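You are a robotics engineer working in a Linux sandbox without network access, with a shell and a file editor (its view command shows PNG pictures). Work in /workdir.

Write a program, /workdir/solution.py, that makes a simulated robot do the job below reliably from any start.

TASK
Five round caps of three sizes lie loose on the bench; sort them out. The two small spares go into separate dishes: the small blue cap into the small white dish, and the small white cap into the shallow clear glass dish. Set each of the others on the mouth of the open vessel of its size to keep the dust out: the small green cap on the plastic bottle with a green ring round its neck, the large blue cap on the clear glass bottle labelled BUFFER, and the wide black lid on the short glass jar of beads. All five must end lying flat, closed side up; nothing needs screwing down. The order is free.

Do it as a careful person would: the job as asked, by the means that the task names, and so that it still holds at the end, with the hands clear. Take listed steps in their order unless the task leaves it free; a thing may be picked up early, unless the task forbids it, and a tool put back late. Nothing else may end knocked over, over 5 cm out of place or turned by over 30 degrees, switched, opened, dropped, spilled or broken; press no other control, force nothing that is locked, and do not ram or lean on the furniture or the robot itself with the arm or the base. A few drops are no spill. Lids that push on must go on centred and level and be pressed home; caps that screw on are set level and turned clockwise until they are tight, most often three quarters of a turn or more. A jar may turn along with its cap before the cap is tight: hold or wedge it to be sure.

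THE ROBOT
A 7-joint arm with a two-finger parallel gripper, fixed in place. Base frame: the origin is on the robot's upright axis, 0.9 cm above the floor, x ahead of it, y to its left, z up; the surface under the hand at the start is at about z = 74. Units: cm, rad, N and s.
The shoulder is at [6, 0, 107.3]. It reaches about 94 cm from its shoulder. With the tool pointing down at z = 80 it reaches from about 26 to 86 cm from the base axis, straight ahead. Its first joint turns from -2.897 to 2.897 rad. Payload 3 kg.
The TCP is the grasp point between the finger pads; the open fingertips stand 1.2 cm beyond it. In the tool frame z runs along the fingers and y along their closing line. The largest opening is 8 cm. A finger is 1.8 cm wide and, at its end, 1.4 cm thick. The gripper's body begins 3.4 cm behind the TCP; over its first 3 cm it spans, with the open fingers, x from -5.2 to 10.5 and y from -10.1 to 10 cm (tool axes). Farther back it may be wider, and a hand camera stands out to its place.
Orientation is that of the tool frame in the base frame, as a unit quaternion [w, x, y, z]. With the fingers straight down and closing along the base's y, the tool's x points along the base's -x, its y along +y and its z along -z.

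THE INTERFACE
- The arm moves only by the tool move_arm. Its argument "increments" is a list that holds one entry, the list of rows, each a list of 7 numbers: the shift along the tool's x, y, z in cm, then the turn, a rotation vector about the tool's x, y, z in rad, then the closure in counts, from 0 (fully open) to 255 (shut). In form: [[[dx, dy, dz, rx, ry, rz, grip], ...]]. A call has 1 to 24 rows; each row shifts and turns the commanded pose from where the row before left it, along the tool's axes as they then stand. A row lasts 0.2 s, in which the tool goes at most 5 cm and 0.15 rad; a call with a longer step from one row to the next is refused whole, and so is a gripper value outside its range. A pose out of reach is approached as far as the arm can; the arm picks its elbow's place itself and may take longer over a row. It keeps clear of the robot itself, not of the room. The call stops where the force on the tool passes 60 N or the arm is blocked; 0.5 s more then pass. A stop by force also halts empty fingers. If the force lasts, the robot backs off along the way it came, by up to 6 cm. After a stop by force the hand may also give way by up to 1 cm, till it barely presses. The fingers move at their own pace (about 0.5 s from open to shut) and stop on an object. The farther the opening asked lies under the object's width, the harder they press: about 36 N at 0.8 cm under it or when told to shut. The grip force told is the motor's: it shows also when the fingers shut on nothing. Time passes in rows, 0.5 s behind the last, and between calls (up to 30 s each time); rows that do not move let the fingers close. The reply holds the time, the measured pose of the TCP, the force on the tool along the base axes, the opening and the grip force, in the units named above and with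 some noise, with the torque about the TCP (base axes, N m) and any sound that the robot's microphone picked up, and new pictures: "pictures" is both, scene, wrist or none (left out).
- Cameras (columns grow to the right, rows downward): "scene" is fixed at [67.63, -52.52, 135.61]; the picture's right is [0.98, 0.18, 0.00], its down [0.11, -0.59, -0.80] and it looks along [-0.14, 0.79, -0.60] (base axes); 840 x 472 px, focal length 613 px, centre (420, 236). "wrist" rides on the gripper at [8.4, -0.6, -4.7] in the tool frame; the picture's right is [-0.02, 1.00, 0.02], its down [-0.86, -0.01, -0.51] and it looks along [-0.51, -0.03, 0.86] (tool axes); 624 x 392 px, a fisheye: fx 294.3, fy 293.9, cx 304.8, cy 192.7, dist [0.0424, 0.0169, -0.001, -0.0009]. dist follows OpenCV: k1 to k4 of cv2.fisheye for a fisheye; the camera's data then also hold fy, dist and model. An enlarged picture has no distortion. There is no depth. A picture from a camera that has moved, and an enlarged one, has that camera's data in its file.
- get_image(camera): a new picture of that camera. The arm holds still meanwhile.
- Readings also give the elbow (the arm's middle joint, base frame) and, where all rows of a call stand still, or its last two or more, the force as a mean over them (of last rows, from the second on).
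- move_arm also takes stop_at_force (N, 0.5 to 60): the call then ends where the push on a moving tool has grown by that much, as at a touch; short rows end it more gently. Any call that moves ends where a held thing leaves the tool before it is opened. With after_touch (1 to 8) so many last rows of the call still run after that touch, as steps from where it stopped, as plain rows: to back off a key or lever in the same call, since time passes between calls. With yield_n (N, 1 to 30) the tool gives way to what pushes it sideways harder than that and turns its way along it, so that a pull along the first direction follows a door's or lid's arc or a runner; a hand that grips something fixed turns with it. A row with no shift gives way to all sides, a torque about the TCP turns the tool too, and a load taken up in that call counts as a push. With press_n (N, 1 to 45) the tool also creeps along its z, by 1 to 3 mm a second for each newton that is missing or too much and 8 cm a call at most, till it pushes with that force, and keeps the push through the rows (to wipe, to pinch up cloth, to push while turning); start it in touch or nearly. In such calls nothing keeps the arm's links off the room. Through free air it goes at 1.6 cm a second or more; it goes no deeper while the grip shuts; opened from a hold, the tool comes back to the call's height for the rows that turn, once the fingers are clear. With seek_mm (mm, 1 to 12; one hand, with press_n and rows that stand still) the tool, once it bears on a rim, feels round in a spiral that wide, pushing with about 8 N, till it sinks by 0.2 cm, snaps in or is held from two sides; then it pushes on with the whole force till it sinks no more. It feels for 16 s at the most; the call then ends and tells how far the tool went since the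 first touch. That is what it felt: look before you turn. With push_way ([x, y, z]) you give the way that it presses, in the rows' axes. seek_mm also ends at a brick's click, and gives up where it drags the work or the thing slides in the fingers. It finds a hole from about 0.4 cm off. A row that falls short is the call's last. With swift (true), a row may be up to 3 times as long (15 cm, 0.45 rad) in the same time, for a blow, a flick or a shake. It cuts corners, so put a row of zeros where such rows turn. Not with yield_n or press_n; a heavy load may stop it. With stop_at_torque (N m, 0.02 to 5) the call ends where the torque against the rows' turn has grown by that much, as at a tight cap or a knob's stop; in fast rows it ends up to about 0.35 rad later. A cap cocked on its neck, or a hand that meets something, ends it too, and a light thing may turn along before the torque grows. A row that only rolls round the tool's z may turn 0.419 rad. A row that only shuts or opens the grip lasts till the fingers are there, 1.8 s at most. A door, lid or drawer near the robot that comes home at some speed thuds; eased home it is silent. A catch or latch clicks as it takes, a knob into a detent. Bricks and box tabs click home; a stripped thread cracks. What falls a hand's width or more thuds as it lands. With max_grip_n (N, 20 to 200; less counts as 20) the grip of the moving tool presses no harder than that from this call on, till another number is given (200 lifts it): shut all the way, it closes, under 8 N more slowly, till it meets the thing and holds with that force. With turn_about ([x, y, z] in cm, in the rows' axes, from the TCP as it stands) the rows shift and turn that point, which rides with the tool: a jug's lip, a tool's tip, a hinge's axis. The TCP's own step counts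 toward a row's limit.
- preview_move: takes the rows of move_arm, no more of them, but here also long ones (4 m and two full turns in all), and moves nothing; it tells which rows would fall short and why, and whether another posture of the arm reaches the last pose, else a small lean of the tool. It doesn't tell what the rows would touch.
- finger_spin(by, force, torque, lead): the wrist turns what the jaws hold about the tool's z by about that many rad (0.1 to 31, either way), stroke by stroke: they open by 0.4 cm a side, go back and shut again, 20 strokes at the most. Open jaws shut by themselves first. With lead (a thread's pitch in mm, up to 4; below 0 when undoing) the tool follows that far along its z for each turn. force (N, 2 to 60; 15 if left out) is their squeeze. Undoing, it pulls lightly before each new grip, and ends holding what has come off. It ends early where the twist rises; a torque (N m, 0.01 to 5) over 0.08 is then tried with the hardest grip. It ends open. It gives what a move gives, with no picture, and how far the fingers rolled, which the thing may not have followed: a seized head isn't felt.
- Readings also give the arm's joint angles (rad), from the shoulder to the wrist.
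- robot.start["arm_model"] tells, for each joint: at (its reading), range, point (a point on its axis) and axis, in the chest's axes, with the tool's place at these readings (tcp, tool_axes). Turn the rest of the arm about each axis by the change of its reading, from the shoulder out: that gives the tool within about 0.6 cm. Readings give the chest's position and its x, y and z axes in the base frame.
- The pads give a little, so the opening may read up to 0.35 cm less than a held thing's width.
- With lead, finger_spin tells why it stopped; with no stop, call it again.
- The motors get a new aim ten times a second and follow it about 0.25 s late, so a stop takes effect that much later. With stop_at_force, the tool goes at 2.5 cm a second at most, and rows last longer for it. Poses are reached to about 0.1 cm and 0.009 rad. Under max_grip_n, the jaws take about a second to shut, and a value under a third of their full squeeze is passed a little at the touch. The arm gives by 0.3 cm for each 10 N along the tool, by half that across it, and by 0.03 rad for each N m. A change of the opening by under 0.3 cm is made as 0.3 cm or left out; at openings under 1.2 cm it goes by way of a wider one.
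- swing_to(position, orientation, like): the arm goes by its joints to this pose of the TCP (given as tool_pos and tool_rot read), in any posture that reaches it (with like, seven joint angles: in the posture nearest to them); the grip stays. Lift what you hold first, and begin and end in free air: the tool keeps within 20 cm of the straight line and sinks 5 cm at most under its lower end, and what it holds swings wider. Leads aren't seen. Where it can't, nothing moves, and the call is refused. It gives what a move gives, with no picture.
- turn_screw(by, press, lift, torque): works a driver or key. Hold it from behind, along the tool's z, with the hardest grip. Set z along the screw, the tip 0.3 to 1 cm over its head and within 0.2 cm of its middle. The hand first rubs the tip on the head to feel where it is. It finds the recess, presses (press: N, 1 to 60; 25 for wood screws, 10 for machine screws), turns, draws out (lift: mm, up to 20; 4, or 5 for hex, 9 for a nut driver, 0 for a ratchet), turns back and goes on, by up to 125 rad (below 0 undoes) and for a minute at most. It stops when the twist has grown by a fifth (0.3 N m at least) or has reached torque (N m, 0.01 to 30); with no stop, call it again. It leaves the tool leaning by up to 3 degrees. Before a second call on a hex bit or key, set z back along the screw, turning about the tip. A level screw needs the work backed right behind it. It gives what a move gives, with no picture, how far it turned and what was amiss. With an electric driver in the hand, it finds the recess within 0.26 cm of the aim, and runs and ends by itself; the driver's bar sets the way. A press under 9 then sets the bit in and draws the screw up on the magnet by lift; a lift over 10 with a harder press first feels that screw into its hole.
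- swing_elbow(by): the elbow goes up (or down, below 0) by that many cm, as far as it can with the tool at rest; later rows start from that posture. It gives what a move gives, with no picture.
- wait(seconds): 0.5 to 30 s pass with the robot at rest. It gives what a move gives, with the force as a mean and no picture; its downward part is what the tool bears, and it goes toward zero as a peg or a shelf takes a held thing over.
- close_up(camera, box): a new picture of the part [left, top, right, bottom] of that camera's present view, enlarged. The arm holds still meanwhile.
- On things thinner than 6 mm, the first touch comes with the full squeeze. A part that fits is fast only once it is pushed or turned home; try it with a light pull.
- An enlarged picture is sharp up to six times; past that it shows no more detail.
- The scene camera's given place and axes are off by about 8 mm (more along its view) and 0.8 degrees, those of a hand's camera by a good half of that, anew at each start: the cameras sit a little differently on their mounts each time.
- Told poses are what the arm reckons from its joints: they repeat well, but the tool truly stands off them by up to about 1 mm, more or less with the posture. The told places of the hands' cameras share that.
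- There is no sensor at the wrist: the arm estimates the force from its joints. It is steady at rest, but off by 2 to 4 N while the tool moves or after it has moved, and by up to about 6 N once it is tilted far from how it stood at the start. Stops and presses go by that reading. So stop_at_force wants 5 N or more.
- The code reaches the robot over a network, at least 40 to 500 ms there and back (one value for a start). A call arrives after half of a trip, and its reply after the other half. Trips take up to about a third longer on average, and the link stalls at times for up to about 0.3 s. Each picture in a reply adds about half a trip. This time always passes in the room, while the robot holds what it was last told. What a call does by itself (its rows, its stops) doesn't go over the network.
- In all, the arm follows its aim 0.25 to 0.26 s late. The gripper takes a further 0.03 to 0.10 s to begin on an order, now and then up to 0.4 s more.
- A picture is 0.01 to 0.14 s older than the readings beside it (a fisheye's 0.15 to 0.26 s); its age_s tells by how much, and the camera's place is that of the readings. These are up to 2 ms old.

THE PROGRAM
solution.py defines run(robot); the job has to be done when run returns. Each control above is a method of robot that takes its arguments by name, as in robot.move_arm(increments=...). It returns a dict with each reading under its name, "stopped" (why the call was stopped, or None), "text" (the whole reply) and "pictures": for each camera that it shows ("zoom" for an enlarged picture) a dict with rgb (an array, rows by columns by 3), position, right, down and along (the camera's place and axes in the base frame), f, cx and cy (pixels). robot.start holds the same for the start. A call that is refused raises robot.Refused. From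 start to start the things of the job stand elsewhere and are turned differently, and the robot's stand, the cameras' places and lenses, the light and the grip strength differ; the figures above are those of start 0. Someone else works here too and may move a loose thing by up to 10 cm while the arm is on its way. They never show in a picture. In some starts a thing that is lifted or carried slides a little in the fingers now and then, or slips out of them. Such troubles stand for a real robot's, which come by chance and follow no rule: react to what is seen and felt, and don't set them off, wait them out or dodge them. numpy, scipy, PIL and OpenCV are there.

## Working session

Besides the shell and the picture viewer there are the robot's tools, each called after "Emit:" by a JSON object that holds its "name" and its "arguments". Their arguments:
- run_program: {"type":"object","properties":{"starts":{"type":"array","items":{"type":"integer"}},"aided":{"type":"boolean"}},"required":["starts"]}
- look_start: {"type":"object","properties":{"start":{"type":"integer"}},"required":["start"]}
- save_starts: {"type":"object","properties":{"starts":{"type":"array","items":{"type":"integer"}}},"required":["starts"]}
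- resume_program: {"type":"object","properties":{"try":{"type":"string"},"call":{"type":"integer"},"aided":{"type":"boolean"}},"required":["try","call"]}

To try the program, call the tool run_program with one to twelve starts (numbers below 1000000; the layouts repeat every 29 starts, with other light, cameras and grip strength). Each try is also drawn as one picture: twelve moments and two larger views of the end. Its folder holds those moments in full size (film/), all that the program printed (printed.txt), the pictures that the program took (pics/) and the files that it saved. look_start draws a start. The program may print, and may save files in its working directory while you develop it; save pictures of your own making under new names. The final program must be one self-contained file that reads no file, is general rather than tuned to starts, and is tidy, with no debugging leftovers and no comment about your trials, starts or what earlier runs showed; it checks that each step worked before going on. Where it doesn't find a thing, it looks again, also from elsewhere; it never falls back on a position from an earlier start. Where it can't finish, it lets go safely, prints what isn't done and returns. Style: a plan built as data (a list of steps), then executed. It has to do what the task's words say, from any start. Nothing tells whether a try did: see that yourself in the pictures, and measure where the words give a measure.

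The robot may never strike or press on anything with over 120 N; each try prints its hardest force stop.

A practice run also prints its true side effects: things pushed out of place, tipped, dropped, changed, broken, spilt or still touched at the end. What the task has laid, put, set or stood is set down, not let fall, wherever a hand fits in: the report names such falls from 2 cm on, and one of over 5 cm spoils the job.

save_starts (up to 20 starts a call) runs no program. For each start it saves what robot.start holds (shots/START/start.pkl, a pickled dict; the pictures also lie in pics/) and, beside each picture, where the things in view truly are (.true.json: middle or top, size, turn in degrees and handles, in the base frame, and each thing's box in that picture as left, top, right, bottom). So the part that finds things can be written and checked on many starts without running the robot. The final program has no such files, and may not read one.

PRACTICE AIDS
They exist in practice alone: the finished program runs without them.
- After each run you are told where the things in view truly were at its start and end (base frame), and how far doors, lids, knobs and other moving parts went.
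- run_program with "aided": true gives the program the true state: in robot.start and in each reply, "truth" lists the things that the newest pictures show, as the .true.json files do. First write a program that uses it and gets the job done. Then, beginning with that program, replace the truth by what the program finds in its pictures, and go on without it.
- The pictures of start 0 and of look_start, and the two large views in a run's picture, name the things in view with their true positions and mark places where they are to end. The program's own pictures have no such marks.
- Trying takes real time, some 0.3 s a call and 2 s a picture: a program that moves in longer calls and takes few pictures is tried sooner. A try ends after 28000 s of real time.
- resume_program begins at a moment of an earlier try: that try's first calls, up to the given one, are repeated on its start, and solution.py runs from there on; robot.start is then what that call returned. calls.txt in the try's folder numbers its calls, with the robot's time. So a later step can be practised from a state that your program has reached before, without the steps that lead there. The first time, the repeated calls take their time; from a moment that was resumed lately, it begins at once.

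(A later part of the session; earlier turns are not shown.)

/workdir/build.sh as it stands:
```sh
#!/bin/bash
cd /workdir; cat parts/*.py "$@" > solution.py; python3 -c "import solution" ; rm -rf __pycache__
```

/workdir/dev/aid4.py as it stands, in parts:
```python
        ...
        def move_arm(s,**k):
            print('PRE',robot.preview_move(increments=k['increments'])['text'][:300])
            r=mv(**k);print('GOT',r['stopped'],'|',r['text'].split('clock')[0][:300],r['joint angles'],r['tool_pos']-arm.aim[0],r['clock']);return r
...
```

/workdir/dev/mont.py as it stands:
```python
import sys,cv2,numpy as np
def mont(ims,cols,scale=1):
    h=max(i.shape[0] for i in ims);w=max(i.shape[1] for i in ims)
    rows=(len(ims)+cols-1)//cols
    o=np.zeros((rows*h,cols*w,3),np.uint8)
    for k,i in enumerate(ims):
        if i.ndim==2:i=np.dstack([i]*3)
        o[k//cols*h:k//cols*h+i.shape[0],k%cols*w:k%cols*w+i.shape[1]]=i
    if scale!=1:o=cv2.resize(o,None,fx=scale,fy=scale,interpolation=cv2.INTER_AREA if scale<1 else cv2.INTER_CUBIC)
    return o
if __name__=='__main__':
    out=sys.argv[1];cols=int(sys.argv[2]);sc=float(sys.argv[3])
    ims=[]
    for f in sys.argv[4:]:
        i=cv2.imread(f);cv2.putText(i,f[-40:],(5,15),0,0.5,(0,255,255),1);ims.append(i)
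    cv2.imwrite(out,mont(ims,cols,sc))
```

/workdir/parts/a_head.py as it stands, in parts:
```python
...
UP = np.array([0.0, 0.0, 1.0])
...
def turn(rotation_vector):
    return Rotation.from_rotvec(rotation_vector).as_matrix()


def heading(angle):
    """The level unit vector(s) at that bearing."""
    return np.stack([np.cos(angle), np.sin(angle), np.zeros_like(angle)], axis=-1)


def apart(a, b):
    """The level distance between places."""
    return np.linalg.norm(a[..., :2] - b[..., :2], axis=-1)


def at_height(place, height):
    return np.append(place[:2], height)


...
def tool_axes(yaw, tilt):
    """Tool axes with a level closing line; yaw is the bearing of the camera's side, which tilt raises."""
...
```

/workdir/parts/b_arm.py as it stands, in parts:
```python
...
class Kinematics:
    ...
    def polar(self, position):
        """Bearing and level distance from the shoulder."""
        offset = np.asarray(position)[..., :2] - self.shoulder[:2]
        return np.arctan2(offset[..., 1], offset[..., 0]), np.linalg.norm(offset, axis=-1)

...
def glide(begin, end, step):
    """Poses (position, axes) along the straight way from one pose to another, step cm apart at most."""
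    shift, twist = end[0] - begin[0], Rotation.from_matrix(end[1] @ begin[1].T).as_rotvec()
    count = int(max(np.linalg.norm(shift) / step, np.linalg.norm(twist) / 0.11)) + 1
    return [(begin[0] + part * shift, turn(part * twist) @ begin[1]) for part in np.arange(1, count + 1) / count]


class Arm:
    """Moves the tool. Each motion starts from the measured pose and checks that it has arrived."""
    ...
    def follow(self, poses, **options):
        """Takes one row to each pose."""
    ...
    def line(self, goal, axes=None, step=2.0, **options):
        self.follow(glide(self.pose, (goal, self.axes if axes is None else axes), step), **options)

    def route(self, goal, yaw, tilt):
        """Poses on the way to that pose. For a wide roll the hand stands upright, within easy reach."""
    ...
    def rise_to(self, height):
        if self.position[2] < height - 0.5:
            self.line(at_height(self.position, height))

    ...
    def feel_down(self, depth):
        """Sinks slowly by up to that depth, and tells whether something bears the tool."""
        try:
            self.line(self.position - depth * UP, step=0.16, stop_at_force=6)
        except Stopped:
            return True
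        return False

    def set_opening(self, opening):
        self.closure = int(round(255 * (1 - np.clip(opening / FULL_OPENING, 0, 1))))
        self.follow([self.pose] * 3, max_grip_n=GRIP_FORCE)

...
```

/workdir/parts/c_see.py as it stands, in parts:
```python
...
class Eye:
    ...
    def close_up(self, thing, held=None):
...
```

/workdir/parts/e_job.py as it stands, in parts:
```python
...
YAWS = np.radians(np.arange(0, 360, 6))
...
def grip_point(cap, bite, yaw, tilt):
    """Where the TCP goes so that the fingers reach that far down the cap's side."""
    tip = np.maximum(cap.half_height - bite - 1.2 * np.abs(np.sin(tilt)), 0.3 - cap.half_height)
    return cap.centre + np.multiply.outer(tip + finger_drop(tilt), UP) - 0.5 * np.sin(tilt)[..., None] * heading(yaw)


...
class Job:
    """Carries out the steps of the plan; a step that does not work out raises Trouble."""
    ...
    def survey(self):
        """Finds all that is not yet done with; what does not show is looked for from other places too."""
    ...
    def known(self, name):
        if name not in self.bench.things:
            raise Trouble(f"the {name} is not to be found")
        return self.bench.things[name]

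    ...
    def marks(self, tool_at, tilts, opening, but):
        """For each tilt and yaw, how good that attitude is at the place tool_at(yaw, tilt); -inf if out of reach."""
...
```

```bash
cd /workdir && P=runs/012_start3/pics; python3 dev/mont.py dev/m1.png 3 0.8 $P/211_zoom.png $P/218_zoom.png $P/221_zoom.png $P/224_zoom.png $P/230_wrist.png $P/241_wrist.png; sed -n 168,196p runs/012_start3/calls.txt | cut -c1-260
```

```text
168 285.0 s move_arm
169 287.0 s move_arm
170 288.5 s move_arm
171 293.2 s move_arm
172 293.5 s preview_move
173 297.6 s move_arm
174 298.9 s wait
175 299.2 s get_image
176 301.1 s move_arm
177 306.7 s move_arm
178 309.6 s move_arm
179 310.9 s wait
180 311.3 s close_up
181 313.4 s move_arm
182 315.7 s move_arm
183 316.8 s move_arm
184 318.4 s move_arm
185 319.8 s wait
186 320.1 s close_up
187 322.0 s move_arm
188 323.3 s wait
189 323.6 s close_up
190 325.5 s move_arm
191 326.9 s wait
192 327.2 s close_up
193 327.8 s get_image
194 333.4 s move_arm
195 333.7 s preview_move
196 337.5 s move_arm
```

View /workdir/dev/m1.png

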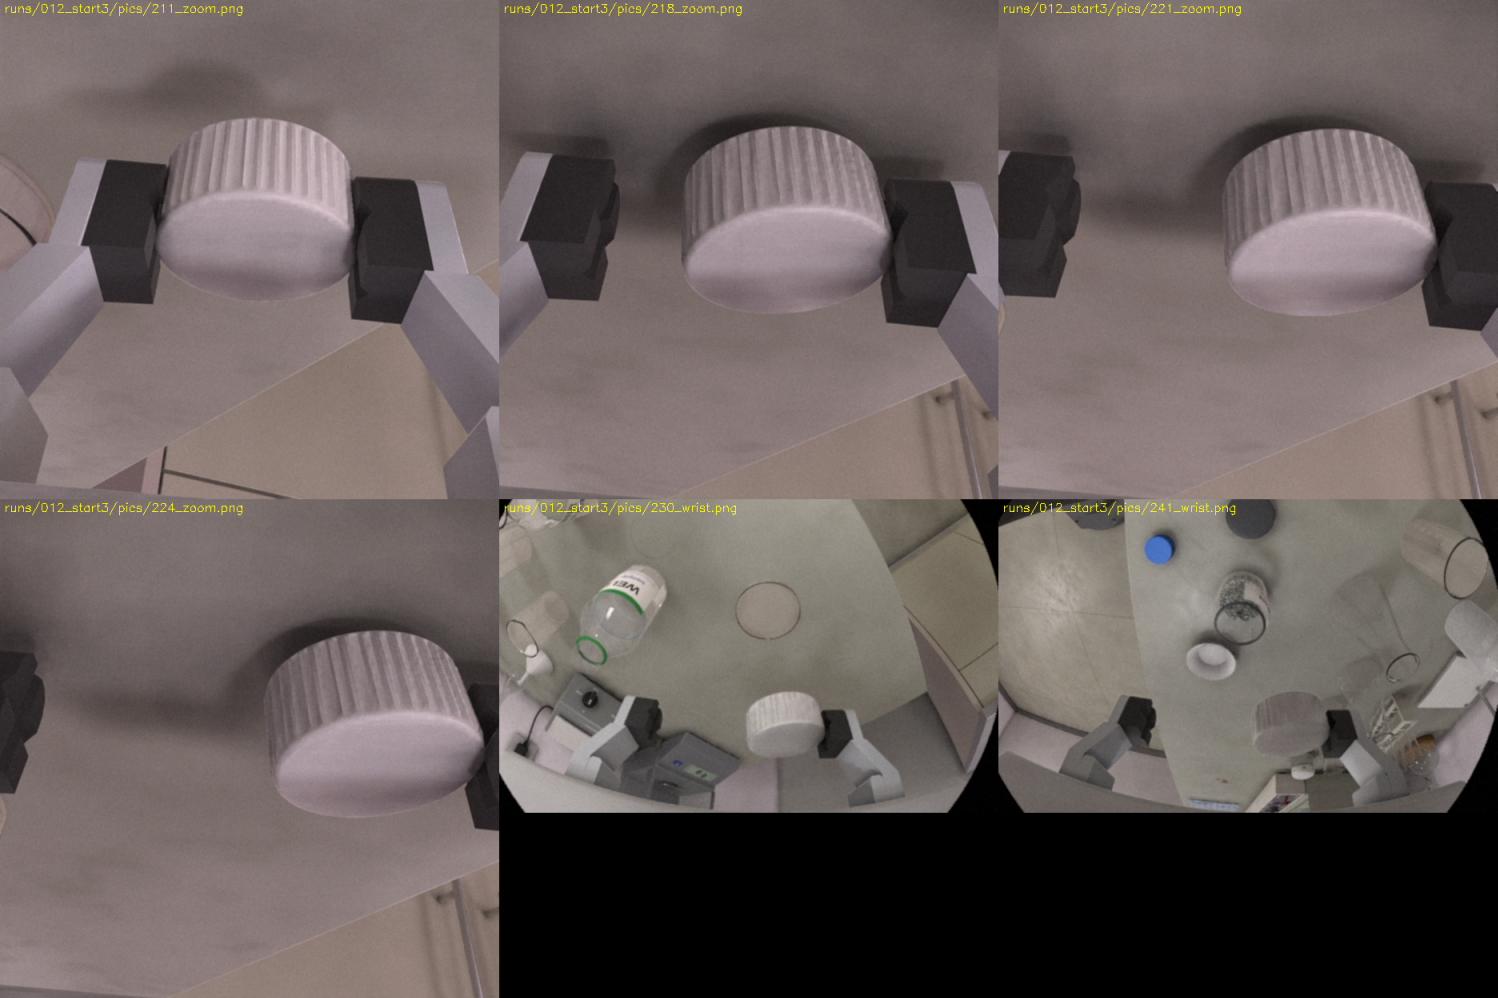

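```bash
cd /workdir && cat dev/x1.py | head -40; cat dev/aidlib.py | head -80; python3 - <<'E'
import cv2
a=cv2.imread('/workdir/runs/012_start3/pics/218_zoom.png');b=cv2.imread('/workdir/runs/012_start3/pics/211_zoom.png');print(a.shape)
import numpy as np
f=lambda i:cv2.resize((255*(i/255.)**.5).astype('uint8'),None,fx=2.5,fy=2.5,interpolation=cv2.INTER_CUBIC)
cv2.imwrite('/workdir/dev/m1.png',np.vstack([f(a[150:430]),f(b[150:430])]))
E
```

```text
def run(robot):
    np.set_printoptions(precision=2,suppress=True)
    arm=Arm(robot)
    def show(tag):
        r=robot.close_up(camera='wrist',box=[180,180,440,392])
        cv2.imwrite(f'x_{tag}.png',r['pictures']['zoom']['rgb'][...,::-1])
        print(tag,arm.position,arm.reply['ft_force'],arm.width,arm.reply['grip_force'],[(t['centre'],t['tilt']) for t in r['truth'] if t['name'] in('cap','lab bottle')])
    show('a');w=arm.width
    arm.set_opening(w+1.4);show('b')
    arm.set_opening(w+2.4);show('c')
    arm.line(arm.position+.4*UP);show('d')
    arm.line(arm.position+.6*UP);show('e')
    arm.line(arm.position+.6*UP);show('f')
import pickle
def name_things(things,T):
    caps=[t for t in things if t['name']=='bottle cap']
    for i,t in enumerate(things):
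        n=t['name']
        if 'size' not in t: continue
        if n=='bottle cap':
            if len(caps)==3: n=['blue','white','green'][[id(c) for c in caps].index(id(t))]
            else: n=min(('blue','white','green'),key=lambda k:np.linalg.norm(np.array(T[k]['centre'])-t['centre']))
        n={'weighing dish':'dish','petri dish':'petri','sample bottle':'sample','cap':'large','lab bottle':'buffer','jar lid':'lid','bead jar':'jar'}.get(n,n)
        if n not in('blue','white','green','dish','petri','sample','large','buffer','lid','jar'): n+=str(np.round(t['centre'][:2]))
        T[n]=t
    return T
def cols(T,skip):
    C=[]
    for n,t in T.items():
        if n in skip or 'size' not in t:continue
        x,y,_=t['centre'];r=t['size'][0]/2;z0,z1=t['foot_top_z']
        if n in('sample','buffer'):C+=[(x,y,r,z0+.75*(z1-z0)),(x,y,r*.67,z1+.3)]
        else:C.append((x,y,r,z1))
    return C
(624, 624, 3)
```

View /workdir/dev/m1.png

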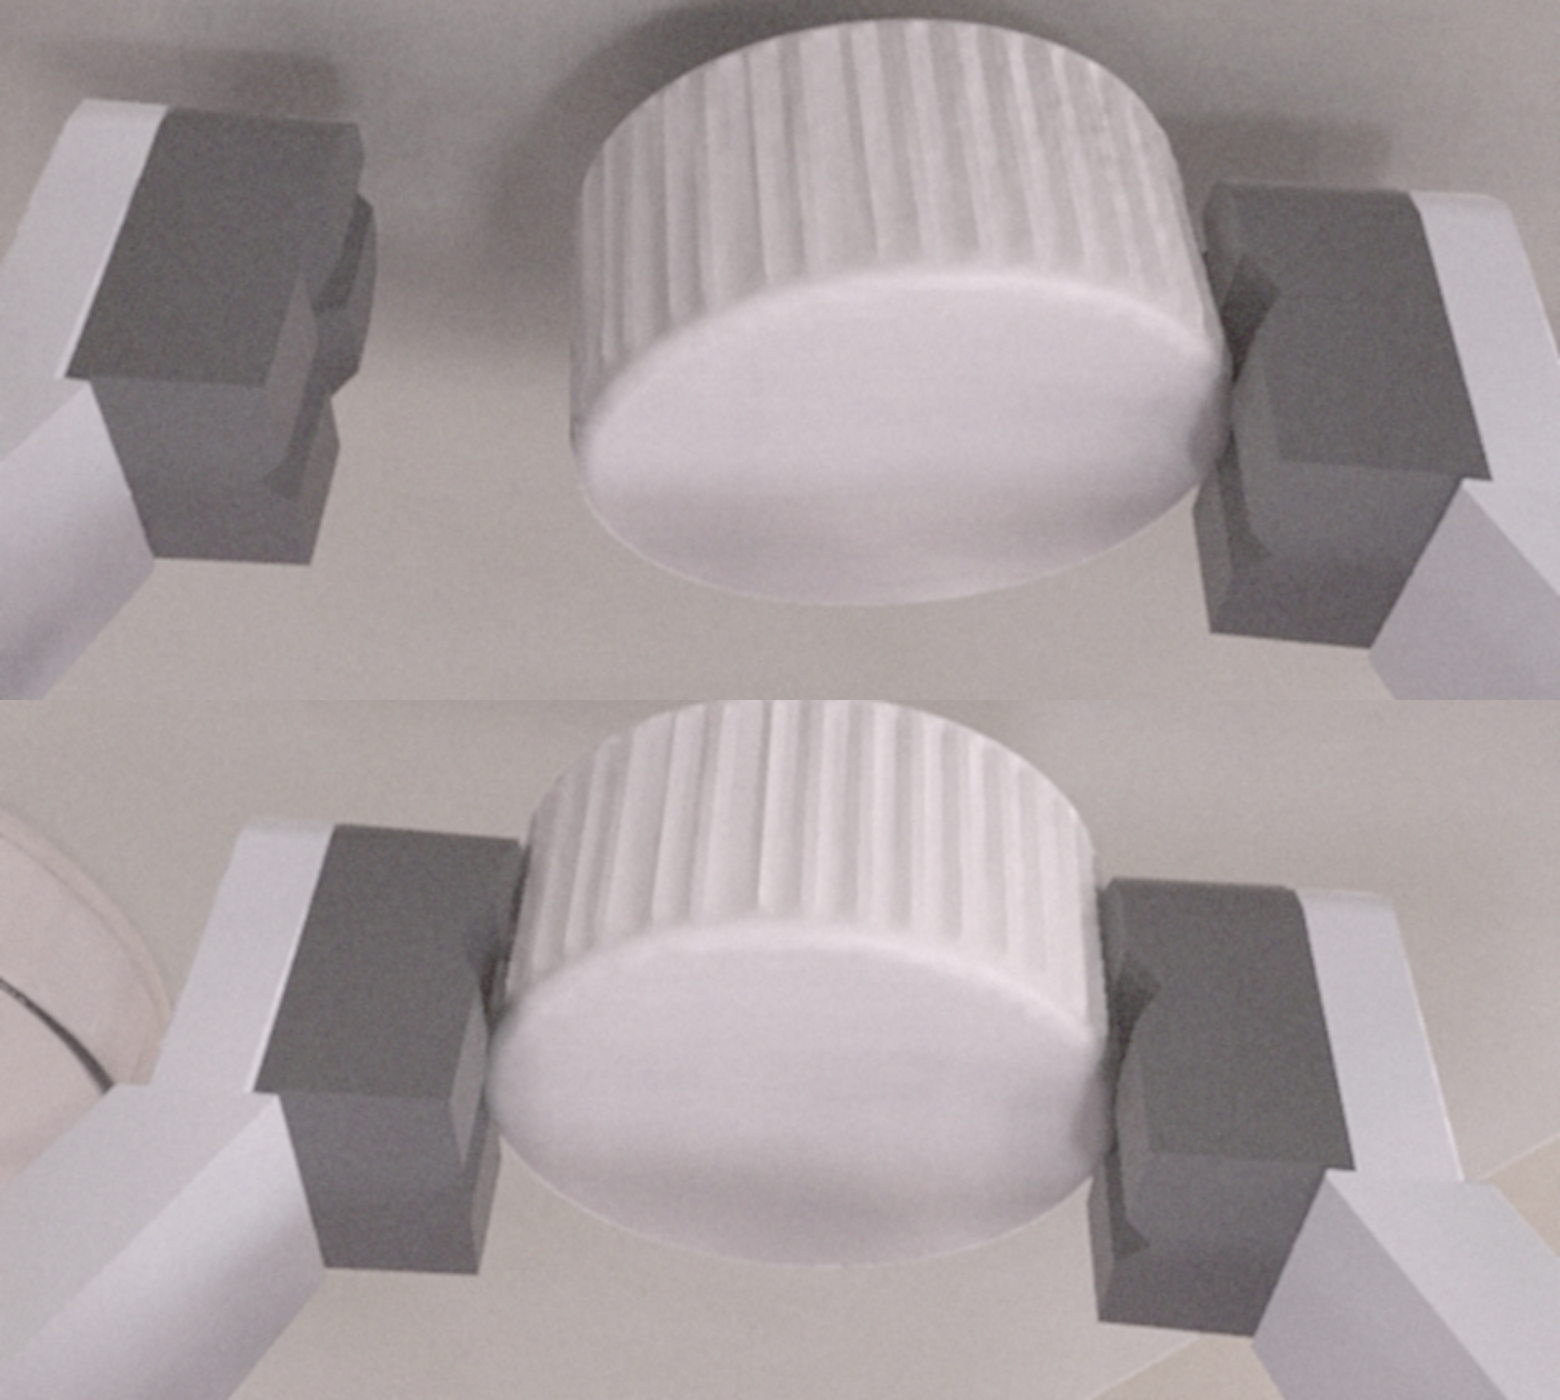

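```bash
cd /workdir && cat > dev/x3.py <<'E'

def run(robot):
    np.set_printoptions(precision=2,suppress=True)
    arm=Arm(robot);arm.closure=int(round(255*(1-arm.width/8)))
    def show(tag):
        r=robot.close_up(camera='wrist',box=[180,180,440,392])
        cv2.imwrite(f'x_{tag}.png',r['pictures']['zoom']['rgb'][...,::-1])
        print(tag,arm.position,arm.reply['ft_force'],arm.width,[(t['centre'],t['tilt'],(t['centre']-arm.position)@arm.axes) for t in r['truth'] if t['name']=='bottle cap' and apart(np.array(t['centre']),arm.position)<4])
    show('a');p,R=arm.pose
    arm.line(p-.5*UP,step=.2);show('b')
    arm.line(p-.5*UP+.8*R[:,1],step=.3);show('c')
    arm.line(p-.5*UP,step=.3)
    q=p-.5*UP;pivot=q+R@np.array([0,arm.width/2,1.2])
    for k,a in enumerate((.12,.25)):
        T=turn(a*R[:,0]*np.sign((turn(.1*R[:,0])@R[:,1])[2]))
        arm.line(pivot+T@(q-pivot)+(arm.width+1.4)*np.sin(a)*UP,T@R,step=.3);show(f'd{k}')
    arm.line(p+UP,R);show('e')
E
./build.sh dev/x3.py
```

```text
(no output)
```

Emit:
{"name": "resume_program", "arguments": {"try": "012_start3", "call": 184, "aided": true}}

```text
start 3: the program ran to its end; ended at 330 s after 12 calls; force stops 0; side effects: the hand isn't clear of sample/cap; picture: runs/013_start3/film.png
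truly, at the start (base frame, cm): bottle cap middle [47.7, 34.9, 75.4], turned -96.0 degrees; weighing dish middle [62.9, 32.5, 75.8], turned 124.0 degrees; bottle cap middle [25.8, 61.4, 75.4], turned -48.0 degrees; petri dish middle [22.5, 72.3, 75.4], turned 170.0 degrees; bottle cap middle [31.8, 55.1, 75.4], turned -11.0 degrees; sample bottle middle [38.9, 71.6, 82.1], turned -3.0 degrees; cap middle [36.6, 46.1, 75.9], turned 4.0 degrees; lab bottle middle [47.5, 58.5, 81.1], turned -144.0 degrees; jar lid middle [49.4, 47.5, 75.4], turned -53.0 degrees; bead jar middle [57.0, 41.6, 79.1], turned 155.0 degrees
truly, at the end (base frame, cm): weighing dish middle [62.9, 32.5, 75.8], turned 124.0 degrees; bottle cap middle [26.5, 60.6, 75.4], turned 29.0 degrees; petri dish middle [22.5, 72.3, 75.4], turned 170.0 degrees; bottle cap middle [31.8, 55.1, 75.4], turned -11.0 degrees; sample bottle middle [38.9, 71.6, 82.1], turned -3.0 degrees; lab bottle middle [47.5, 58.5, 81.1], turned -144.0 degrees; bead jar middle [57.0, 41.6, 79.1], turned 155.0 degrees; top bench drawer middle [23.2, 81.0, 64.3], slid to 0.0 (shut 0.0, open 44.5); lab beaker middle [56.4, 76.3, 79.2], turned 56.0 degrees; lab beaker middle [61.7, 65.5, 79.2], turned -78.0 degrees; conical flask middle [65.8, 54.2, 81.0], turned 13.0 degrees; stirrer plate stir dial middle [51.5, 93.3, 79.3], turned to 0.0 degrees (shut 0.0, open 180.0); stirrer plate heat dial middle [45.1, 98.7, 79.3], turned to 270.0 degrees (shut 270.0, open 0.0)
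truly, parts that move: top bench drawer slides from 0 (shut) to 445 (open) mm: 0 at the start, 0 to 0 on the way, 0 at the end; stirrer plate stir dial turns from 0 (shut) to 180 (open) degrees: 0 at the start, 0 to 0 on the way, 0 at the end; stirrer plate heat dial turns from 270 (shut) to 0 (open) degrees: 270 at the start, 270 to 270 on the way, 270 at the end; dial turns from 0 (shut) to 355 (open) degrees: 0 at the start, 0 to 0 on the way, 0 at the end; left glassware cupboard door turns from 0 (shut) to 108 (open) degrees: 0 at the start, 0 to 0 on the way, 0 at the end; second bench drawer slides from 0 (shut) to 445 (open) mm: 0 at the start, 0 to 0 on the way, 0 at the end
a [26.62 60.96 76.5 ] [-0.1, 0.4, 1.2] 4.65 [([26.5, 60.4, 75.9], 7, array([0.  , 0.57, 0.6 ]))]
b [26.66 61.01 76.2 ] [-1.1, 0.0, 4.8] 4.69 [([26.5, 60.4, 75.6], 5, array([-0.03,  0.63,  0.6 ]))]
c [26.45 60.3  75.93] [1.4, 3.5, 6.2] 4.62 [([26.5, 60.6, 75.4], 0, array([-0.01, -0.3 ,  0.53]))]
d0 [26.65 61.1  76.37] [0.4, 0.2, 0.8] 4.65 [([26.5, 60.6, 75.4], 0, array([-0.03,  0.4 ,  1.02]))]
d1 [26.56 61.23 76.83] [0.0, 0.0, 1.3] 4.65 [([26.5, 60.6, 75.4], 0, array([0.08, 0.25, 1.54]))]
e [26.72 60.99 77.63] [0.2, 0.0, 2.1] 4.65 [([26.5, 60.6, 75.4], 0, array([-0.12,  0.42,  2.23]))]
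```

```bash
cd /workdir && cat > dev/x4.py <<'E'

import contextlib
def run(robot):
    np.set_printoptions(precision=2,suppress=True)
    with open('out.txt','w') as f,contextlib.redirect_stdout(f):res=_run(robot)
    print(res)
def _run(robot):
    arm=Arm(robot);rng=np.random.default_rng(1);res=Counter()
    T=[t for t in robot.start['truth'] if t['name'] in('bottle cap','cap')]
    def near(p):
        r=robot.get_image(camera='wrist')
        return min((t for t in r['truth'] if t['name'] in('bottle cap','cap')),key=lambda t:apart(np.array(t['centre']),p))
    for target,conds,n in (((25.8,61.4),[(1.2,25,1),(.65,25,0),(1.2,20,1),(.9,25,1)],14),((36.6,46.1),[(1.4,25,1),(1.4,20,1),(2.0,25,1),(.9,25,1)],8)):
        t=min(T,key=lambda t:apart(np.array(t['centre']),np.array(target)))
        top=t['foot_top_z'][1];D=t['size'][0];c=np.array(t['centre']);home=c.copy()
        yaw=arm.model.polar(c)[0]+np.pi+.29;R=tool_axes(yaw,0)
        arm.rise_to(96);arm.follow(arm.route(at_height(c,96),yaw,0));arm.set_opening(D+1.4)
        for i in range(n):
            for cond in conds:
                bite,F,feel=cond
                g=at_height(c,top-bite+1.2)+rng.uniform(-.15,.15)*R[:,0]
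                arm.line(g,R,step=1.5)
                arm.closure=255;arm.follow([arm.pose]*2,max_grip_n=F);w=arm.width
                R2=tool_axes(yaw+rng.uniform(.03,.2),0);h=at_height(home,g[2])
                arm.follow(glide(arm.pose,(h+2*UP,R2),1)+glide((h+2*UP,R2),(h+.4*UP,R2),1))
                if feel:arm.feel_down(1.2);arm.line(arm.position+.3*UP)
                arm.set_opening(w+1.4)
                t=near(arm.position);c=np.array(t['centre']);loc=(c-arm.position)@arm.axes
                cl=abs(loc[1])>.45 and t['foot_top_z'][1]>top+.1
                print(cond,'w',w,loc,t['tilt'],'CLING' if cl else '',flush=True);res[D,cond,'n']+=1
                if cl:
                    res[D,cond,'cling']+=1;arm.line(at_height(arm.position,g[2]-.2),step=.2);f=arm.reply['ft_force']
                    arm.follow([(at_height(arm.position,g[2]-.2),arm.axes)]);arm.closure-=30;arm.reply=robot.move_arm(increments=[[[0]*6+[arm.closure]]*2])
                    arm.line(arm.position+.8*UP)
                    t=near(arm.position);c=np.array(t['centre']);print('   shed',f,(c-arm.position)@arm.axes,t['tilt'],t['foot_top_z'][1]-top)
                    if t['foot_top_z'][1]>top+.2:res['unshed']+=1
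                    if t['tilt']>30:return dict(res)
    return dict(res)
E
./build.sh dev/x4.py
```

```text
(no output)
```

Emit:
{"name": "run_program", "arguments": {"starts": [3], "aided": true}}

```text
start 3: the program ran to its end; ended at 1028 s after 708 calls; force stops 0; side effects: the hand isn't clear of reagent/cap; picture: runs/014_start3/film.png
truly, at the start (base frame, cm): bottle cap middle [47.7, 34.9, 75.4], turned -96.0 degrees; weighing dish middle [62.9, 32.5, 75.8], turned 124.0 degrees; bottle cap middle [25.8, 61.4, 75.4], turned -48.0 degrees; petri dish middle [22.5, 72.3, 75.4], turned 170.0 degrees; bottle cap middle [31.8, 55.1, 75.4], turned -11.0 degrees; sample bottle middle [38.9, 71.6, 82.1], turned -3.0 degrees; cap middle [36.6, 46.1, 75.9], turned 4.0 degrees; lab bottle middle [47.5, 58.5, 81.1], turned -144.0 degrees; jar lid middle [49.4, 47.5, 75.4], turned -53.0 degrees; bead jar middle [57.0, 41.6, 79.1], turned 155.0 degrees
truly, at the end (base frame, cm): bottle cap middle [47.7, 34.9, 75.4], turned -96.0 degrees; bottle cap middle [37.4, 55.3, 76.4], turned -80.0 degrees; petri dish middle [22.5, 72.3, 75.4], turned 170.0 degrees; bottle cap middle [31.8, 55.1, 75.4], turned -11.0 degrees; sample bottle middle [38.9, 71.6, 82.1], turned -3.0 degrees; cap middle [36.6, 46.0, 75.9], turned -104.0 degrees; lab bottle middle [47.5, 58.5, 81.1], turned -144.0 degrees; jar lid middle [49.4, 47.5, 75.4], turned -53.0 degrees; bead jar middle [57.0, 41.6, 79.1], turned 155.0 degrees; conical flask middle [65.8, 54.2, 81.0], turned 13.0 degrees; lab beaker middle [61.7, 65.5, 79.2], turned -78.0 degrees; lab beaker middle [56.4, 76.3, 79.2], turned 56.0 degrees; left glassware cupboard door middle [43.6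, 39.1, 40.8], turned to 0.0 degrees (shut 0.0, open 108.0); top bench drawer middle [23.2, 81.0, 64.3], slid to 0.0 (shut 0.0, open 44.5); conical flask middle [79.6, 50.5, 81.0], turned -25.0 degrees
truly, parts that move: top bench drawer slides from 0 (shut) to 445 (open) mm: 0 at the start, 0 to 0 on the way, 0 at the end; stirrer plate stir dial turns from 0 (shut) to 180 (open) degrees: 0 at the start, 0 to 0 on the way, 0 at the end; second bench drawer slides from 0 (shut) to 445 (open) mm: 0 at the start, 0 to 0 on the way, 0 at the end; stirrer plate heat dial turns from 270 (shut) to 0 (open) degrees: 270 at the start, 270 to 270 on the way, 270 at the end; left glassware cupboard door turns from 0 (shut) to 108 (open) degrees: 0 at the start, 0 to 0 on the way, 0 at the end
{(3.3, (1.2, 25, 1), 'n'): 14, (3.3, (1.2, 25, 1), 'cling'): 8, (3.3, (0.65, 25, 0), 'n'): 14, (3.3, (0.65, 25, 0), 'cling'): 5, (3.3, (1.2, 20, 1), 'n'): 14, (3.3, (0.9, 25, 1), 'n'): 14, (3.3, (1.2, 20, 1), 'cling'): 6, 'unshed': 15, (3.3, (0.9, 25, 1), 'cling'): 4, (4.4, (1.4, 25, 1), 'n'): 8, (4.4, (1.4, 20, 1), 'n'): 8, (4.4, (2.0, 25, 1), 'n'): 8, (4.4, (0.9, 25, 1), 'n'): 8}
```

```bash
cd /workdir; cut -c1-130 runs/014_start3/out.txt
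```

```text
(1.2, 25, 1) w 3.27 [0.09 0.65 0.69] 2 CLING
   shed [-0.5, 0.9, 0.8] [0.05 0.64 1.41] 0 0.0
(0.65, 25, 0) w 3.23 [ 0.05 -0.69  1.36] 0 CLING
   shed [-0.8, 0.5, 1.6] [-0.02 -0.64  1.94] 0 0.0
(1.2, 20, 1) w 3.27 [ 0.15 -0.03  1.17] 0 
(0.9, 25, 1) w 3.27 [ 0.12 -0.33  1.39] 0 
(1.2, 25, 1) w 3.23 [0.28 0.48 1.06] 0 
(0.65, 25, 0) w 3.23 [-0.2  -0.69  1.75] 0 
(1.2, 20, 1) w 3.27 [ 0.03 -0.63  0.58] 6 CLING
   shed [-0.3, 1.8, 4.7] [ 0.01 -1.2   0.56] 5 0.7999999999999972
(0.9, 25, 1) w 3.3 [-0.01 -0.67  0.48] 8 CLING
   shed [0.1, -0.2, 1.1] [-0.04 -1.11  0.54] 7 1.3999999999999915
(1.2, 25, 1) w 3.27 [ 0.12 -0.68  0.55] 6 CLING
   shed [-0.1, -0.1, 4.1] [ 0.17 -1.12  0.53] 5 0.7999999999999972
(0.65, 25, 0) w 3.33 [ 0.16 -0.69  0.53] 7 CLING
   shed [0.5, 1.0, 0.8] [ 0.18 -1.21  0.52] 6 1.5
(1.2, 20, 1) w 3.33 [ 0.33 -0.71  0.56] 5 CLING
   shed [-0.2, 1.1, 1.7] [ 0.24 -0.71  1.44] 0 0.0
(0.9, 25, 1) w 3.23 [-0.1   0.57  1.4 ] 0 
(1.2, 25, 1) w 3.27 [-0.14 -0.07  1.14] 0 
(0.65, 25, 0) w 3.23 [0.26 0.33 1.73] 0 
(1.2, 20, 1) w 3.23 [ 0.25 -0.35  1.2 ] 0 
(0.9, 25, 1) w 3.27 [ 0.14 -0.41  1.38] 0 
(1.2, 25, 1) w 3.27 [-0.12 -0.68  0.68] 2 CLING
   shed [0.9, 1.2, 3.7] [-0.16 -0.68  1.18] 0 0.0
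(0.65, 25, 0) w 3.23 [-0.53 -0.5   1.79] 0 
(1.2, 20, 1) w 3.27 [ 0.1  -0.07  1.1 ] 0 
(0.9, 25, 1) w 3.27 [ 0.06 -0.05  1.35] 0 
(1.2, 25, 1) w 3.27 [0.11 0.2  1.2 ] 0 
(0.65, 25, 0) w 3.23 [-0.4   0.25  1.74] 0 
(1.2, 20, 1) w 3.23 [-0.05 -0.03  1.13] 0 
(0.9, 25, 1) w 3.27 [-0.07 -0.15  1.31] 0 
(1.2, 25, 1) w 3.23 [ 0.15 -0.06  1.09] 0 
(0.65, 25, 0) w 3.23 [-0.12 -0.03  1.77] 0 
(1.2, 20, 1) w 3.27 [ 0.04 -0.44  1.05] 0 
(0.9, 25, 1) w 3.23 [ 0.07 -0.03  1.4 ] 0 
(1.2, 25, 1) w 3.23 [-0.04 -0.67  0.54] 5 CLING
   shed [1.4, -0.4, 5.4] [-0.04 -1.2   0.6 ] 5 0.7000000000000028
(0.65, 25, 0) w 3.27 [-0.08 -0.71  0.63] 5 CLING
   shed [1.0, 0.7, 1.3] [-0.03 -1.12  0.56] 5 1.3999999999999915
(1.2, 20, 1) w 3.27 [-0.03 -0.65  0.57] 5 CLING
   shed [0.5, -2.3, 5.1] [-0.04 -1.16  0.63] 3 0.5999999999999943
(0.9, 25, 1) w 3.23 [-0.09 -0.65  0.61] 3 CLING
   shed [0.0, 0.3, 0.2] [-0.04 -1.16  0.65] 4 1.0999999999999943
(1.2, 25, 1) w 3.27 [-0.07 -0.69  0.68] 4 CLING
   shed [0.9, -0.8, 4.0] [-0.24 -0.7   1.21] 0 0.0
(0.65, 25, 0) w 3.23 [0.16 0.07 1.77] 0 
(1.2, 20, 1) w 3.27 [-0.09 -0.66  0.64] 3 CLING
   shed [0.9, 0.2, 3.3] [-0.15 -0.72  1.27] 0 0.0
(0.9, 25, 1) w 3.27 [0.23 0.19 1.39] 0 
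(1.2, 25, 1) w 3.23 [-0.19 -0.68  0.63] 5 CLING
   shed [-0.6, 2.4, 2.9] [-0.06 -1.18  0.68] 4 0.7000000000000028
(0.65, 25, 0) w 3.27 [-0.06 -0.7   0.6 ] 4 CLING
   shed [-0.1, 0.2, 1.0] [-0.08 -1.21  0.63] 4 1.3999999999999915
(1.2, 20, 1) w 3.27 [-0.06 -0.7   0.6 ] 5 CLING
   shed [-0.4, 0.3, 4.5] [-0.05 -0.69  1.25] 0 0.0
(0.9, 25, 1) w 3.27 [-0.15  0.02  1.27] 0 
(1.2, 25, 1) w 3.23 [-0.12  0.61  0.75] 0 CLING
   shed [0.1, 0.0, 1.3] [-0.14  0.59  1.33] 0 0.0
(0.65, 25, 0) w 3.2 [-0.16 -0.04  1.73] 0 
(1.2, 20, 1) w 3.23 [-0.07 -0.13  1.01] 0 
(0.9, 25, 1) w 3.23 [-0.13 -0.15  1.47] 0 
(1.2, 25, 1) w 3.27 [ 0.41 -0.07  1.09] 0 
(0.65, 25, 0) w 3.27 [-0.07 -0.01  1.8 ] 0 
(1.2, 20, 1) w 3.27 [-0.06 -0.09  1.08] 0 
(0.9, 25, 1) w 3.23 [-0.06 -0.69  1.  ] 2 CLING
   shed [-0.1, -0.7, 5.4] [-0.05 -1.19  0.94] 2 0.5
(1.2, 25, 1) w 3.23 [-0.12 -0.12  1.11] 0 
(0.65, 25, 0) w 3.23 [0.03 0.39 1.72] 0 
(1.2, 20, 1) w 3.27 [-0.05 -0.07  1.07] 0 
(0.9, 25, 1) w 3.23 [-0.12 -0.21  1.4 ] 0 
(1.2, 25, 1) w 3.23 [-0.06 -0.67  0.57] 5 CLING
   shed [1.0, 0.6, 4.5] [-0.06 -1.16  0.58] 5 0.7999999999999972
(0.65, 25, 0) w 3.3 [-0.1  -0.68  0.63] 5 CLING
   shed [-0.6, 0.4, 1.0] [-0.07 -1.16  0.6 ] 5 1.5
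(1.2, 20, 1) w 3.3 [-0.07 -0.66  0.59] 5 CLING
   shed [0.7, -1.0, 5.1] [-0.05 -1.23  0.61] 3 0.5999999999999943
(0.9, 25, 1) w 3.27 [-0.09 -0.72  0.58] 5 CLING
   shed [-0.3, 1.1, 0.9] [-0.1  -1.14  0.56] 5 1.2000000000000028
(1.4, 25, 1) w 5.58 [-0.06  0.74  1.28] 0 
(1.4, 20, 1) w 5.78 [-0.47  0.74  1.33] 0 
(2.0, 25, 1) w 5.81 [0.15 0.75 0.76] 0 
(0.9, 25, 1) w 5.41 [-0.21  0.72  2.02] 0 
(1.4, 25, 1) w 5.68 [-0.33  0.87  1.39] 0 
(1.4, 20, 1) w 5.68 [-0.47  0.77  1.4 ] 0 
(2.0, 25, 1) w 5.81 [-0.08  0.84  0.79] 0 
(0.9, 25, 1) w 5.81 [0.11 0.6  1.69] 0 
(1.4, 25, 1) w 4.32 [ 0.   -0.04  1.29] 0 
(1.4, 20, 1) w 4.32 [ 0.16 -0.15  1.37] 0 
(2.0, 25, 1) w 4.39 [-0.24 -0.11  0.68] 0 
(0.9, 25, 1) w 4.29 [ 0.17 -0.08  1.76] 0 
(1.4, 25, 1) w 4.32 [-0.03 -0.39  1.26] 0 
(1.4, 20, 1) w 4.29 [-0.12 -0.12  1.33] 0 
(2.0, 25, 1) w 4.29 [ 0.18 -0.22  0.76] 0 
(0.9, 25, 1) w 4.32 [ 0.   -0.04  1.74] 0 
(1.4, 25, 1) w 4.36 [-0.01 -0.07  1.32] 0 
(1.4, 20, 1) w 4.32 [-0.11  0.08  1.34] 0 
(2.0, 25, 1) w 4.29 [ 0.09 -0.08  0.74] 0 
(0.9, 25, 1) w 4.26 [0.19 0.32 1.75] 0 
(1.4, 25, 1) w 4.32 [ 0.02 -0.05  1.36] 0 
(1.4, 20, 1) w 4.36 [ 0.18 -0.01  1.29] 0 
(2.0, 25, 1) w 4.29 [ 0.24 -0.26  0.68] 0 
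(0.9, 25, 1) w 4.26 [ 0.1  -0.02  1.78] 0 
(1.4, 25, 1) w 4.36 [0.05 0.1  1.26] 0 
(1.4, 20, 1) w 4.29 [-0.1  -0.04  1.31] 0 
(2.0, 25, 1) w 4.39 [ 0.03 -0.13  0.67] 0 
(0.9, 25, 1) w 4.32 [ 0.14 -0.42  1.72] 0 
(1.4, 25, 1) w 4.32 [ 0.02 -0.12  1.34] 0 
(1.4, 20, 1) w 4.29 [-0.09 -0.07  1.27] 0 
(2.0, 25, 1) w 4.39 [0.15 0.22 0.67] 0 
(0.9, 25, 1) w 4.29 [ 0.11 -0.01  1.75] 0 
```

```bash
cd /workdir && grep -h "check_grip" runs/010_start0/out.txt | cut -c1-200; cat > dev/x4.py <<'E'

import contextlib
def run(robot):
    np.set_printoptions(precision=2,suppress=True)
    with open('out.txt','w') as f,contextlib.redirect_stdout(f):res=_run(robot)
    print(res)
def _run(robot):
    job=Job(robot);job.survey();arm=job.arm;rng=np.random.default_rng(1);res={}
    def near(p):
        r=robot.get_image(camera='wrist')
        return min((t for t in r['truth'] if t['name'] in('bottle cap','cap')),key=lambda t:apart(np.array(t['centre']),p))
    opts=[]
    for name in ('small green cap','small blue cap','small white cap'):
        m=job.marks(partial(grip_point,job.known(name),1.4),np.radians([0,25]),5.5,[name]).min(0)
        m=ndimage.minimum_filter1d(m,5,mode='wrap');opts.append((m.max(),name,YAWS[m.argmax()]))
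    m,name,yaw=max(opts);cap=job.known(name);print(name,m)
    arm.follow(arm.route(at_height(cap.centre,job.travel_height),yaw,0));D=2*cap.radius;arm.set_opening(D+1.4)
    t=near(cap.centre);home=np.array(t['centre']);c=home.copy();top=t['foot_top_z'][1];cap=replace(cap,scale=t['size'][0]/3.34)
    for i in range(26):
        for cond in [(0,0),(12,0),(22,0),(0,.5)]:
            tilt=np.radians(cond[0]);R=tool_axes(yaw,tilt)
            g=grip_point(replace(cap,centre=at_height(c,top-cap.depth/2)),1.4,yaw,tilt)-cond[1]*heading(yaw)
            arm.line(g,R,step=1.5)
            arm.closure=255;arm.follow([arm.pose],max_grip_n=25);w=arm.width
            arm.line(arm.position+at_height(home-c,.3),tool_axes(yaw+rng.uniform(.02,.2),tilt))
            arm.closure=int(255*(1-(w+1.4)/8));arm.follow([arm.pose])
            t=near(arm.position);c=np.array(t['centre']);loc=(c-arm.position)@arm.axes
            cl=abs(loc[1])>.5
            print(cond,'w',w,loc,t['tilt'],t['turn_deg'] if 'turn_deg' in t else '','DRAG' if cl else '',flush=True);r=res.setdefault(cond,[0,0,0,0]);r[0]+=1
            if cl:
                r[1]+=1;arm.line(arm.position+.6*UP);t=near(arm.position)
                for k in range(4):
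                    if t['foot_top_z'][1]<top+.3:break
                    r[2+(k>0)]+=1;p=at_height(arm.position,g[2]-.25);A=arm.axes;x=np.cross(A[:,1],UP)
                    arm.line(p,step=.3);f=arm.reply['ft_force']
                    arm.follow([(p+a*x,A) for a in(.3,.6,.3,0,-.3,-.6,-.3,0)]+[(p+UP,A)])
                    t=near(arm.position);print('   shed',f,(t['centre']-arm.position)@arm.axes,t['tilt'],t['foot_top_z'][1]-top)
                c=np.array(t['centre'])
            if t['tilt']>30:return res
    return res
E
./build.sh dev/x4.py
```

```text
   check_grip blue [67.84  9.61 76.74] s=0.998 lean=0.0 err [0.04 0.01] z 0.04 tilt 0 local [0.03 0.03 1.27] level 0.1 w 3.25 sup 1.00 pic 27
   check_grip blue [81.86 -3.01 78.46] s=0.998 lean=0.1 err [ 0.06 -0.11] z -0.04 tilt 0 local [-0.    0.03  1.28] level 0.2 w 3.25 sup 0.96 pic 31
   check_grip white [35.38 42.84 76.75] s=0.998 lean=0.0 err [-0.02 -0.06] z 0.05 tilt 0 local [-0.03  0.02  0.81] level 0.0 w 3.25 sup 0.92 pic 36
   check_grip white [26.53 51.17 77.49] s=0.998 lean=0.0 err [-0.07 -0.03] z -0.01 tilt 0 local [-0.03  0.02  0.81] level 0.0 w 3.25 sup 0.53 pic 40
   check_grip lid [59.74 16.3  76.65] s=0.991 lean=0.0 err [0.04 0.  ] z -0.05 tilt 0 local [-0.01  0.04  0.82] level -0.4 w 4.97 sup 1.00 pic 45
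   check_grip lid [73.56 18.59 84.87] s=0.991 lean=0.3 err [ 0.06 -0.01] z 0.07 tilt 0 local [-0.02  0.02  0.8 ] level -0.4 w 4.97 sup 0.98 pic 49
   check_grip large [54.98 31.08 77.21] s=0.997 lean=0.0 err [ 0.08 -0.02] z 0.01 tilt 0 local [ 0.06 -0.01  0.96] level -0.1 w 4.3 sup 0.93 pic 54
   check_grip large [60.28 53.36 88.89] s=0.997 lean=0.9 err [-0.02 -0.04] z -0.01 tilt 0 local [0.05 0.04 1.38] level 1.0 w 4.27 sup 0.98 pic 58
   check_grip green [42.01 35.1  76.69] s=0.997 lean=0.0 err [0.01 0.  ] z -0.01 tilt 0 local [-0.03  0.01  0.79] level 0.0 w 3.25 sup 0.97 pic 273
   check_grip green [41.84 64.83 90.97] s=0.997 lean=0.1 err [ 0.04 -0.07] z -0.03 tilt 0 local [-0.01  0.02  0.8 ] level -0.1 w 3.25 sup 1.00 pic 277
```

Emit:
{"name": "run_program", "arguments": {"starts": [3,0], "aided": true}}

```text
start 3: the program ran to its end; ended at 804 s after 640 calls; force stops 0; side effects: the hand isn't clear of sample/cap; picture: runs/015_start3/film.png
truly, at the start (base frame, cm): bottle cap middle [47.7, 34.9, 75.4], turned -96.0 degrees; weighing dish middle [62.9, 32.5, 75.8], turned 124.0 degrees; bottle cap middle [25.8, 61.4, 75.4], turned -48.0 degrees; petri dish middle [22.5, 72.3, 75.4], turned 170.0 degrees; bottle cap middle [31.8, 55.1, 75.4], turned -11.0 degrees; sample bottle middle [38.9, 71.6, 82.1], turned -3.0 degrees; cap middle [36.6, 46.1, 75.9], turned 4.0 degrees; lab bottle middle [47.5, 58.5, 81.1], turned -144.0 degrees; jar lid middle [49.4, 47.5, 75.4], turned -53.0 degrees; bead jar middle [57.0, 41.6, 79.1], turned 155.0 degrees
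truly, at the end (base frame, cm): bottle cap middle [47.7, 34.9, 75.4], turned -96.0 degrees; weighing dish middle [62.9, 32.5, 75.8], turned 124.0 degrees; bottle cap middle [25.9, 61.4, 75.4], turned -94.0 degrees; petri dish middle [22.5, 72.3, 75.4], turned 170.0 degrees; bottle cap middle [31.8, 55.1, 75.4], turned -11.0 degrees; sample bottle middle [38.9, 71.6, 82.1], turned -3.0 degrees; lab bottle middle [47.5, 58.5, 81.1], turned -144.0 degrees; bead jar middle [57.0, 41.6, 79.1], turned 155.0 degrees; top bench drawer middle [23.2, 81.0, 64.3], slid to 0.0 (shut 0.0, open 44.5); lab beaker middle [56.4, 76.3, 79.2], turned 56.0 degrees; lab beaker middle [61.7, 65.5, 79.2], turned -78.0 degrees; stirrer plate stir dial middle [51.5, 93.3, 79.3], turned to 0.0 degrees (shut 0.0, open 180.0); conical flask middle [65.8, 54.2, 81.0], turned 13.0 degrees; stirrer plate heat dial middle [45.1, 98.7, 79.3], turned to 270.0 degrees (shut 270.0, open 0.0)
truly, parts that move: top bench drawer slides from 0 (shut) to 445 (open) mm: 0 at the start, 0 to 0 on the way, 0 at the end; stirrer plate stir dial turns from 0 (shut) to 180 (open) degrees: 0 at the start, 0 to 0 on the way, 0 at the end; stirrer plate heat dial turns from 270 (shut) to 0 (open) degrees: 270 at the start, 270 to 270 on the way, 270 at the end; dial turns from 0 (shut) to 355 (open) degrees: 0 at the start, 0 to 0 on the way, 0 at the end
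{(0, 0): [26, 4, 2, 0], (12, 0): [26, 4, 0, 0], (22, 0): [26, 0, 0, 0], (0, 0.5): [26, 1, 1, 0]}

start 0: the program crashed; ended at 428 s after 365 calls; force stops 1, the hardest at 60 N; side effects: the hand isn't clear of sample/cap; picture: runs/015_start0/film.png
truly, at the start (base frame, cm): bottle cap middle [67.8, 9.5, 74.7], turned -61.0 degrees; weighing dish middle [81.9, -2.9, 75.1], turned 161.0 degrees; bottle cap middle [35.4, 42.8, 74.7], turned -63.0 degrees; petri dish middle [26.6, 51.3, 74.6], turned -19.0 degrees; bottle cap middle [42.0, 35.1, 74.7], turned -71.0 degrees; sample bottle middle [41.8, 64.8, 81.4], turned -122.0 degrees; cap middle [55.0, 31.1, 75.2], turned -64.0 degrees; lab bottle middle [60.2, 53.4, 80.3], turned -70.0 degrees; jar lid middle [59.7, 16.2, 74.7], turned -96.0 degrees; bead jar middle [73.6, 18.7, 78.3], turned -141.0 degrees; lab beaker middle [75.2, 38.7, 78.5], turned 3.0 degrees
truly, at the end (base frame, cm): bottle cap middle [67.8, 9.5, 74.7], turned -61.0 degrees; weighing dish middle [81.9, -2.9, 75.1], turned 161.0 degrees; bottle cap middle [35.4, 42.8, 74.7], turned -63.0 degrees; petri dish middle [26.6, 51.3, 74.6], turned -19.0 degrees; bottle cap middle [41.9, 34.6, 74.7], turned -120.0 degrees; sample bottle middle [41.8, 64.8, 81.4], turned -122.0 degrees; cap middle [55.0, 31.1, 75.2], turned -64.0 degrees; lab bottle middle [60.2, 53.4, 80.3], turned -70.0 degrees; jar lid middle [59.7, 16.2, 74.7], turned -96.0 degrees; bead jar middle [73.6, 18.7, 78.3], turned -141.0 degrees; top bench drawer middle [41.2, 57.8, 63.6], slid to 0.0 (shut 0.0, open 44.5); second bench drawer middle [41.2, 57.8, 51.0], slid to 0.0 (shut 0.0, open 44.5); lab beaker middle [75.2, 38.7, 78.5],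 turned 3.0 degrees; lab beaker middle [75.3, 50.6, 78.5], turned -31.0 degrees; third bench drawer middle [41.2, 57.8, 38.4], slid to 0.0 (shut 0.0, open 44.5); stirrer plate stir dial middle [69.8, 69.3, 78.6], turned to 0.0 degrees (shut 0.0, open 180.0)
truly, parts that move: top bench drawer slides from 0 (shut) to 445 (open) mm: 0 at the start, 0 to 0 on the way, 0 at the end; stirrer plate heat dial turns from 270 (shut) to 0 (open) degrees: 270 at the start, 270 to 270 on the way, 270 at the end; lab balance tare button slides from 0 (shut) to 2 (open) mm: -0 at the start, -0 to -0 on the way, -0 at the end; stirrer plate stir dial turns from 0 (shut) to 180 (open) degrees: 0 at the start, 0 to 0 on the way, 0 at the end; lab balance side door slides from 0 (shut) to 101 (open) mm: 0 at the start, 0 to 0 on the way, 0 at the end; second bench drawer slides from 0 (shut) to 445 (open) mm: 0 at the start, 0 to 0 on the way, 0 at the end; third bench drawer slides from 0 (shut) to 445 (open) mm: 0 at the start, 0 to 0 on the way, 0 at the end; left glassware cupboard door turns from 0 (shut) to 108 (open) degrees: 0 at the start, 0 to 0 on the way, 0 at the end
Traceback (most recent call last):
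  File "solution.py", line 1210, in run
    with open('out.txt','w') as f,contextlib.redirect_stdout(f):res=_run(robot)
                                                                    ~~~~^^^^^^^
  File "solution.py", line 1241, in _run
    arm.follow([(p+a*x,A) for a in(.3,.6,.3,0,-.3,-.6,-.3,0)]+[(p+UP,A)])
    ~~~~~~~~~~^^^^^^^^^^^^^^^^^^^^^^^^^^^^^^^^^^^^^^^^^^^^^^^^^^^^^^^^^^^
  File "solution.py", line 214, in follow
    raise Stopped(self.reply["stopped"])
<run_path>.Stopped: stopped in row 3: the force on the tool passed its limit at 60 N (the readings are from after the stop); the commanded pose is now the measured one
```

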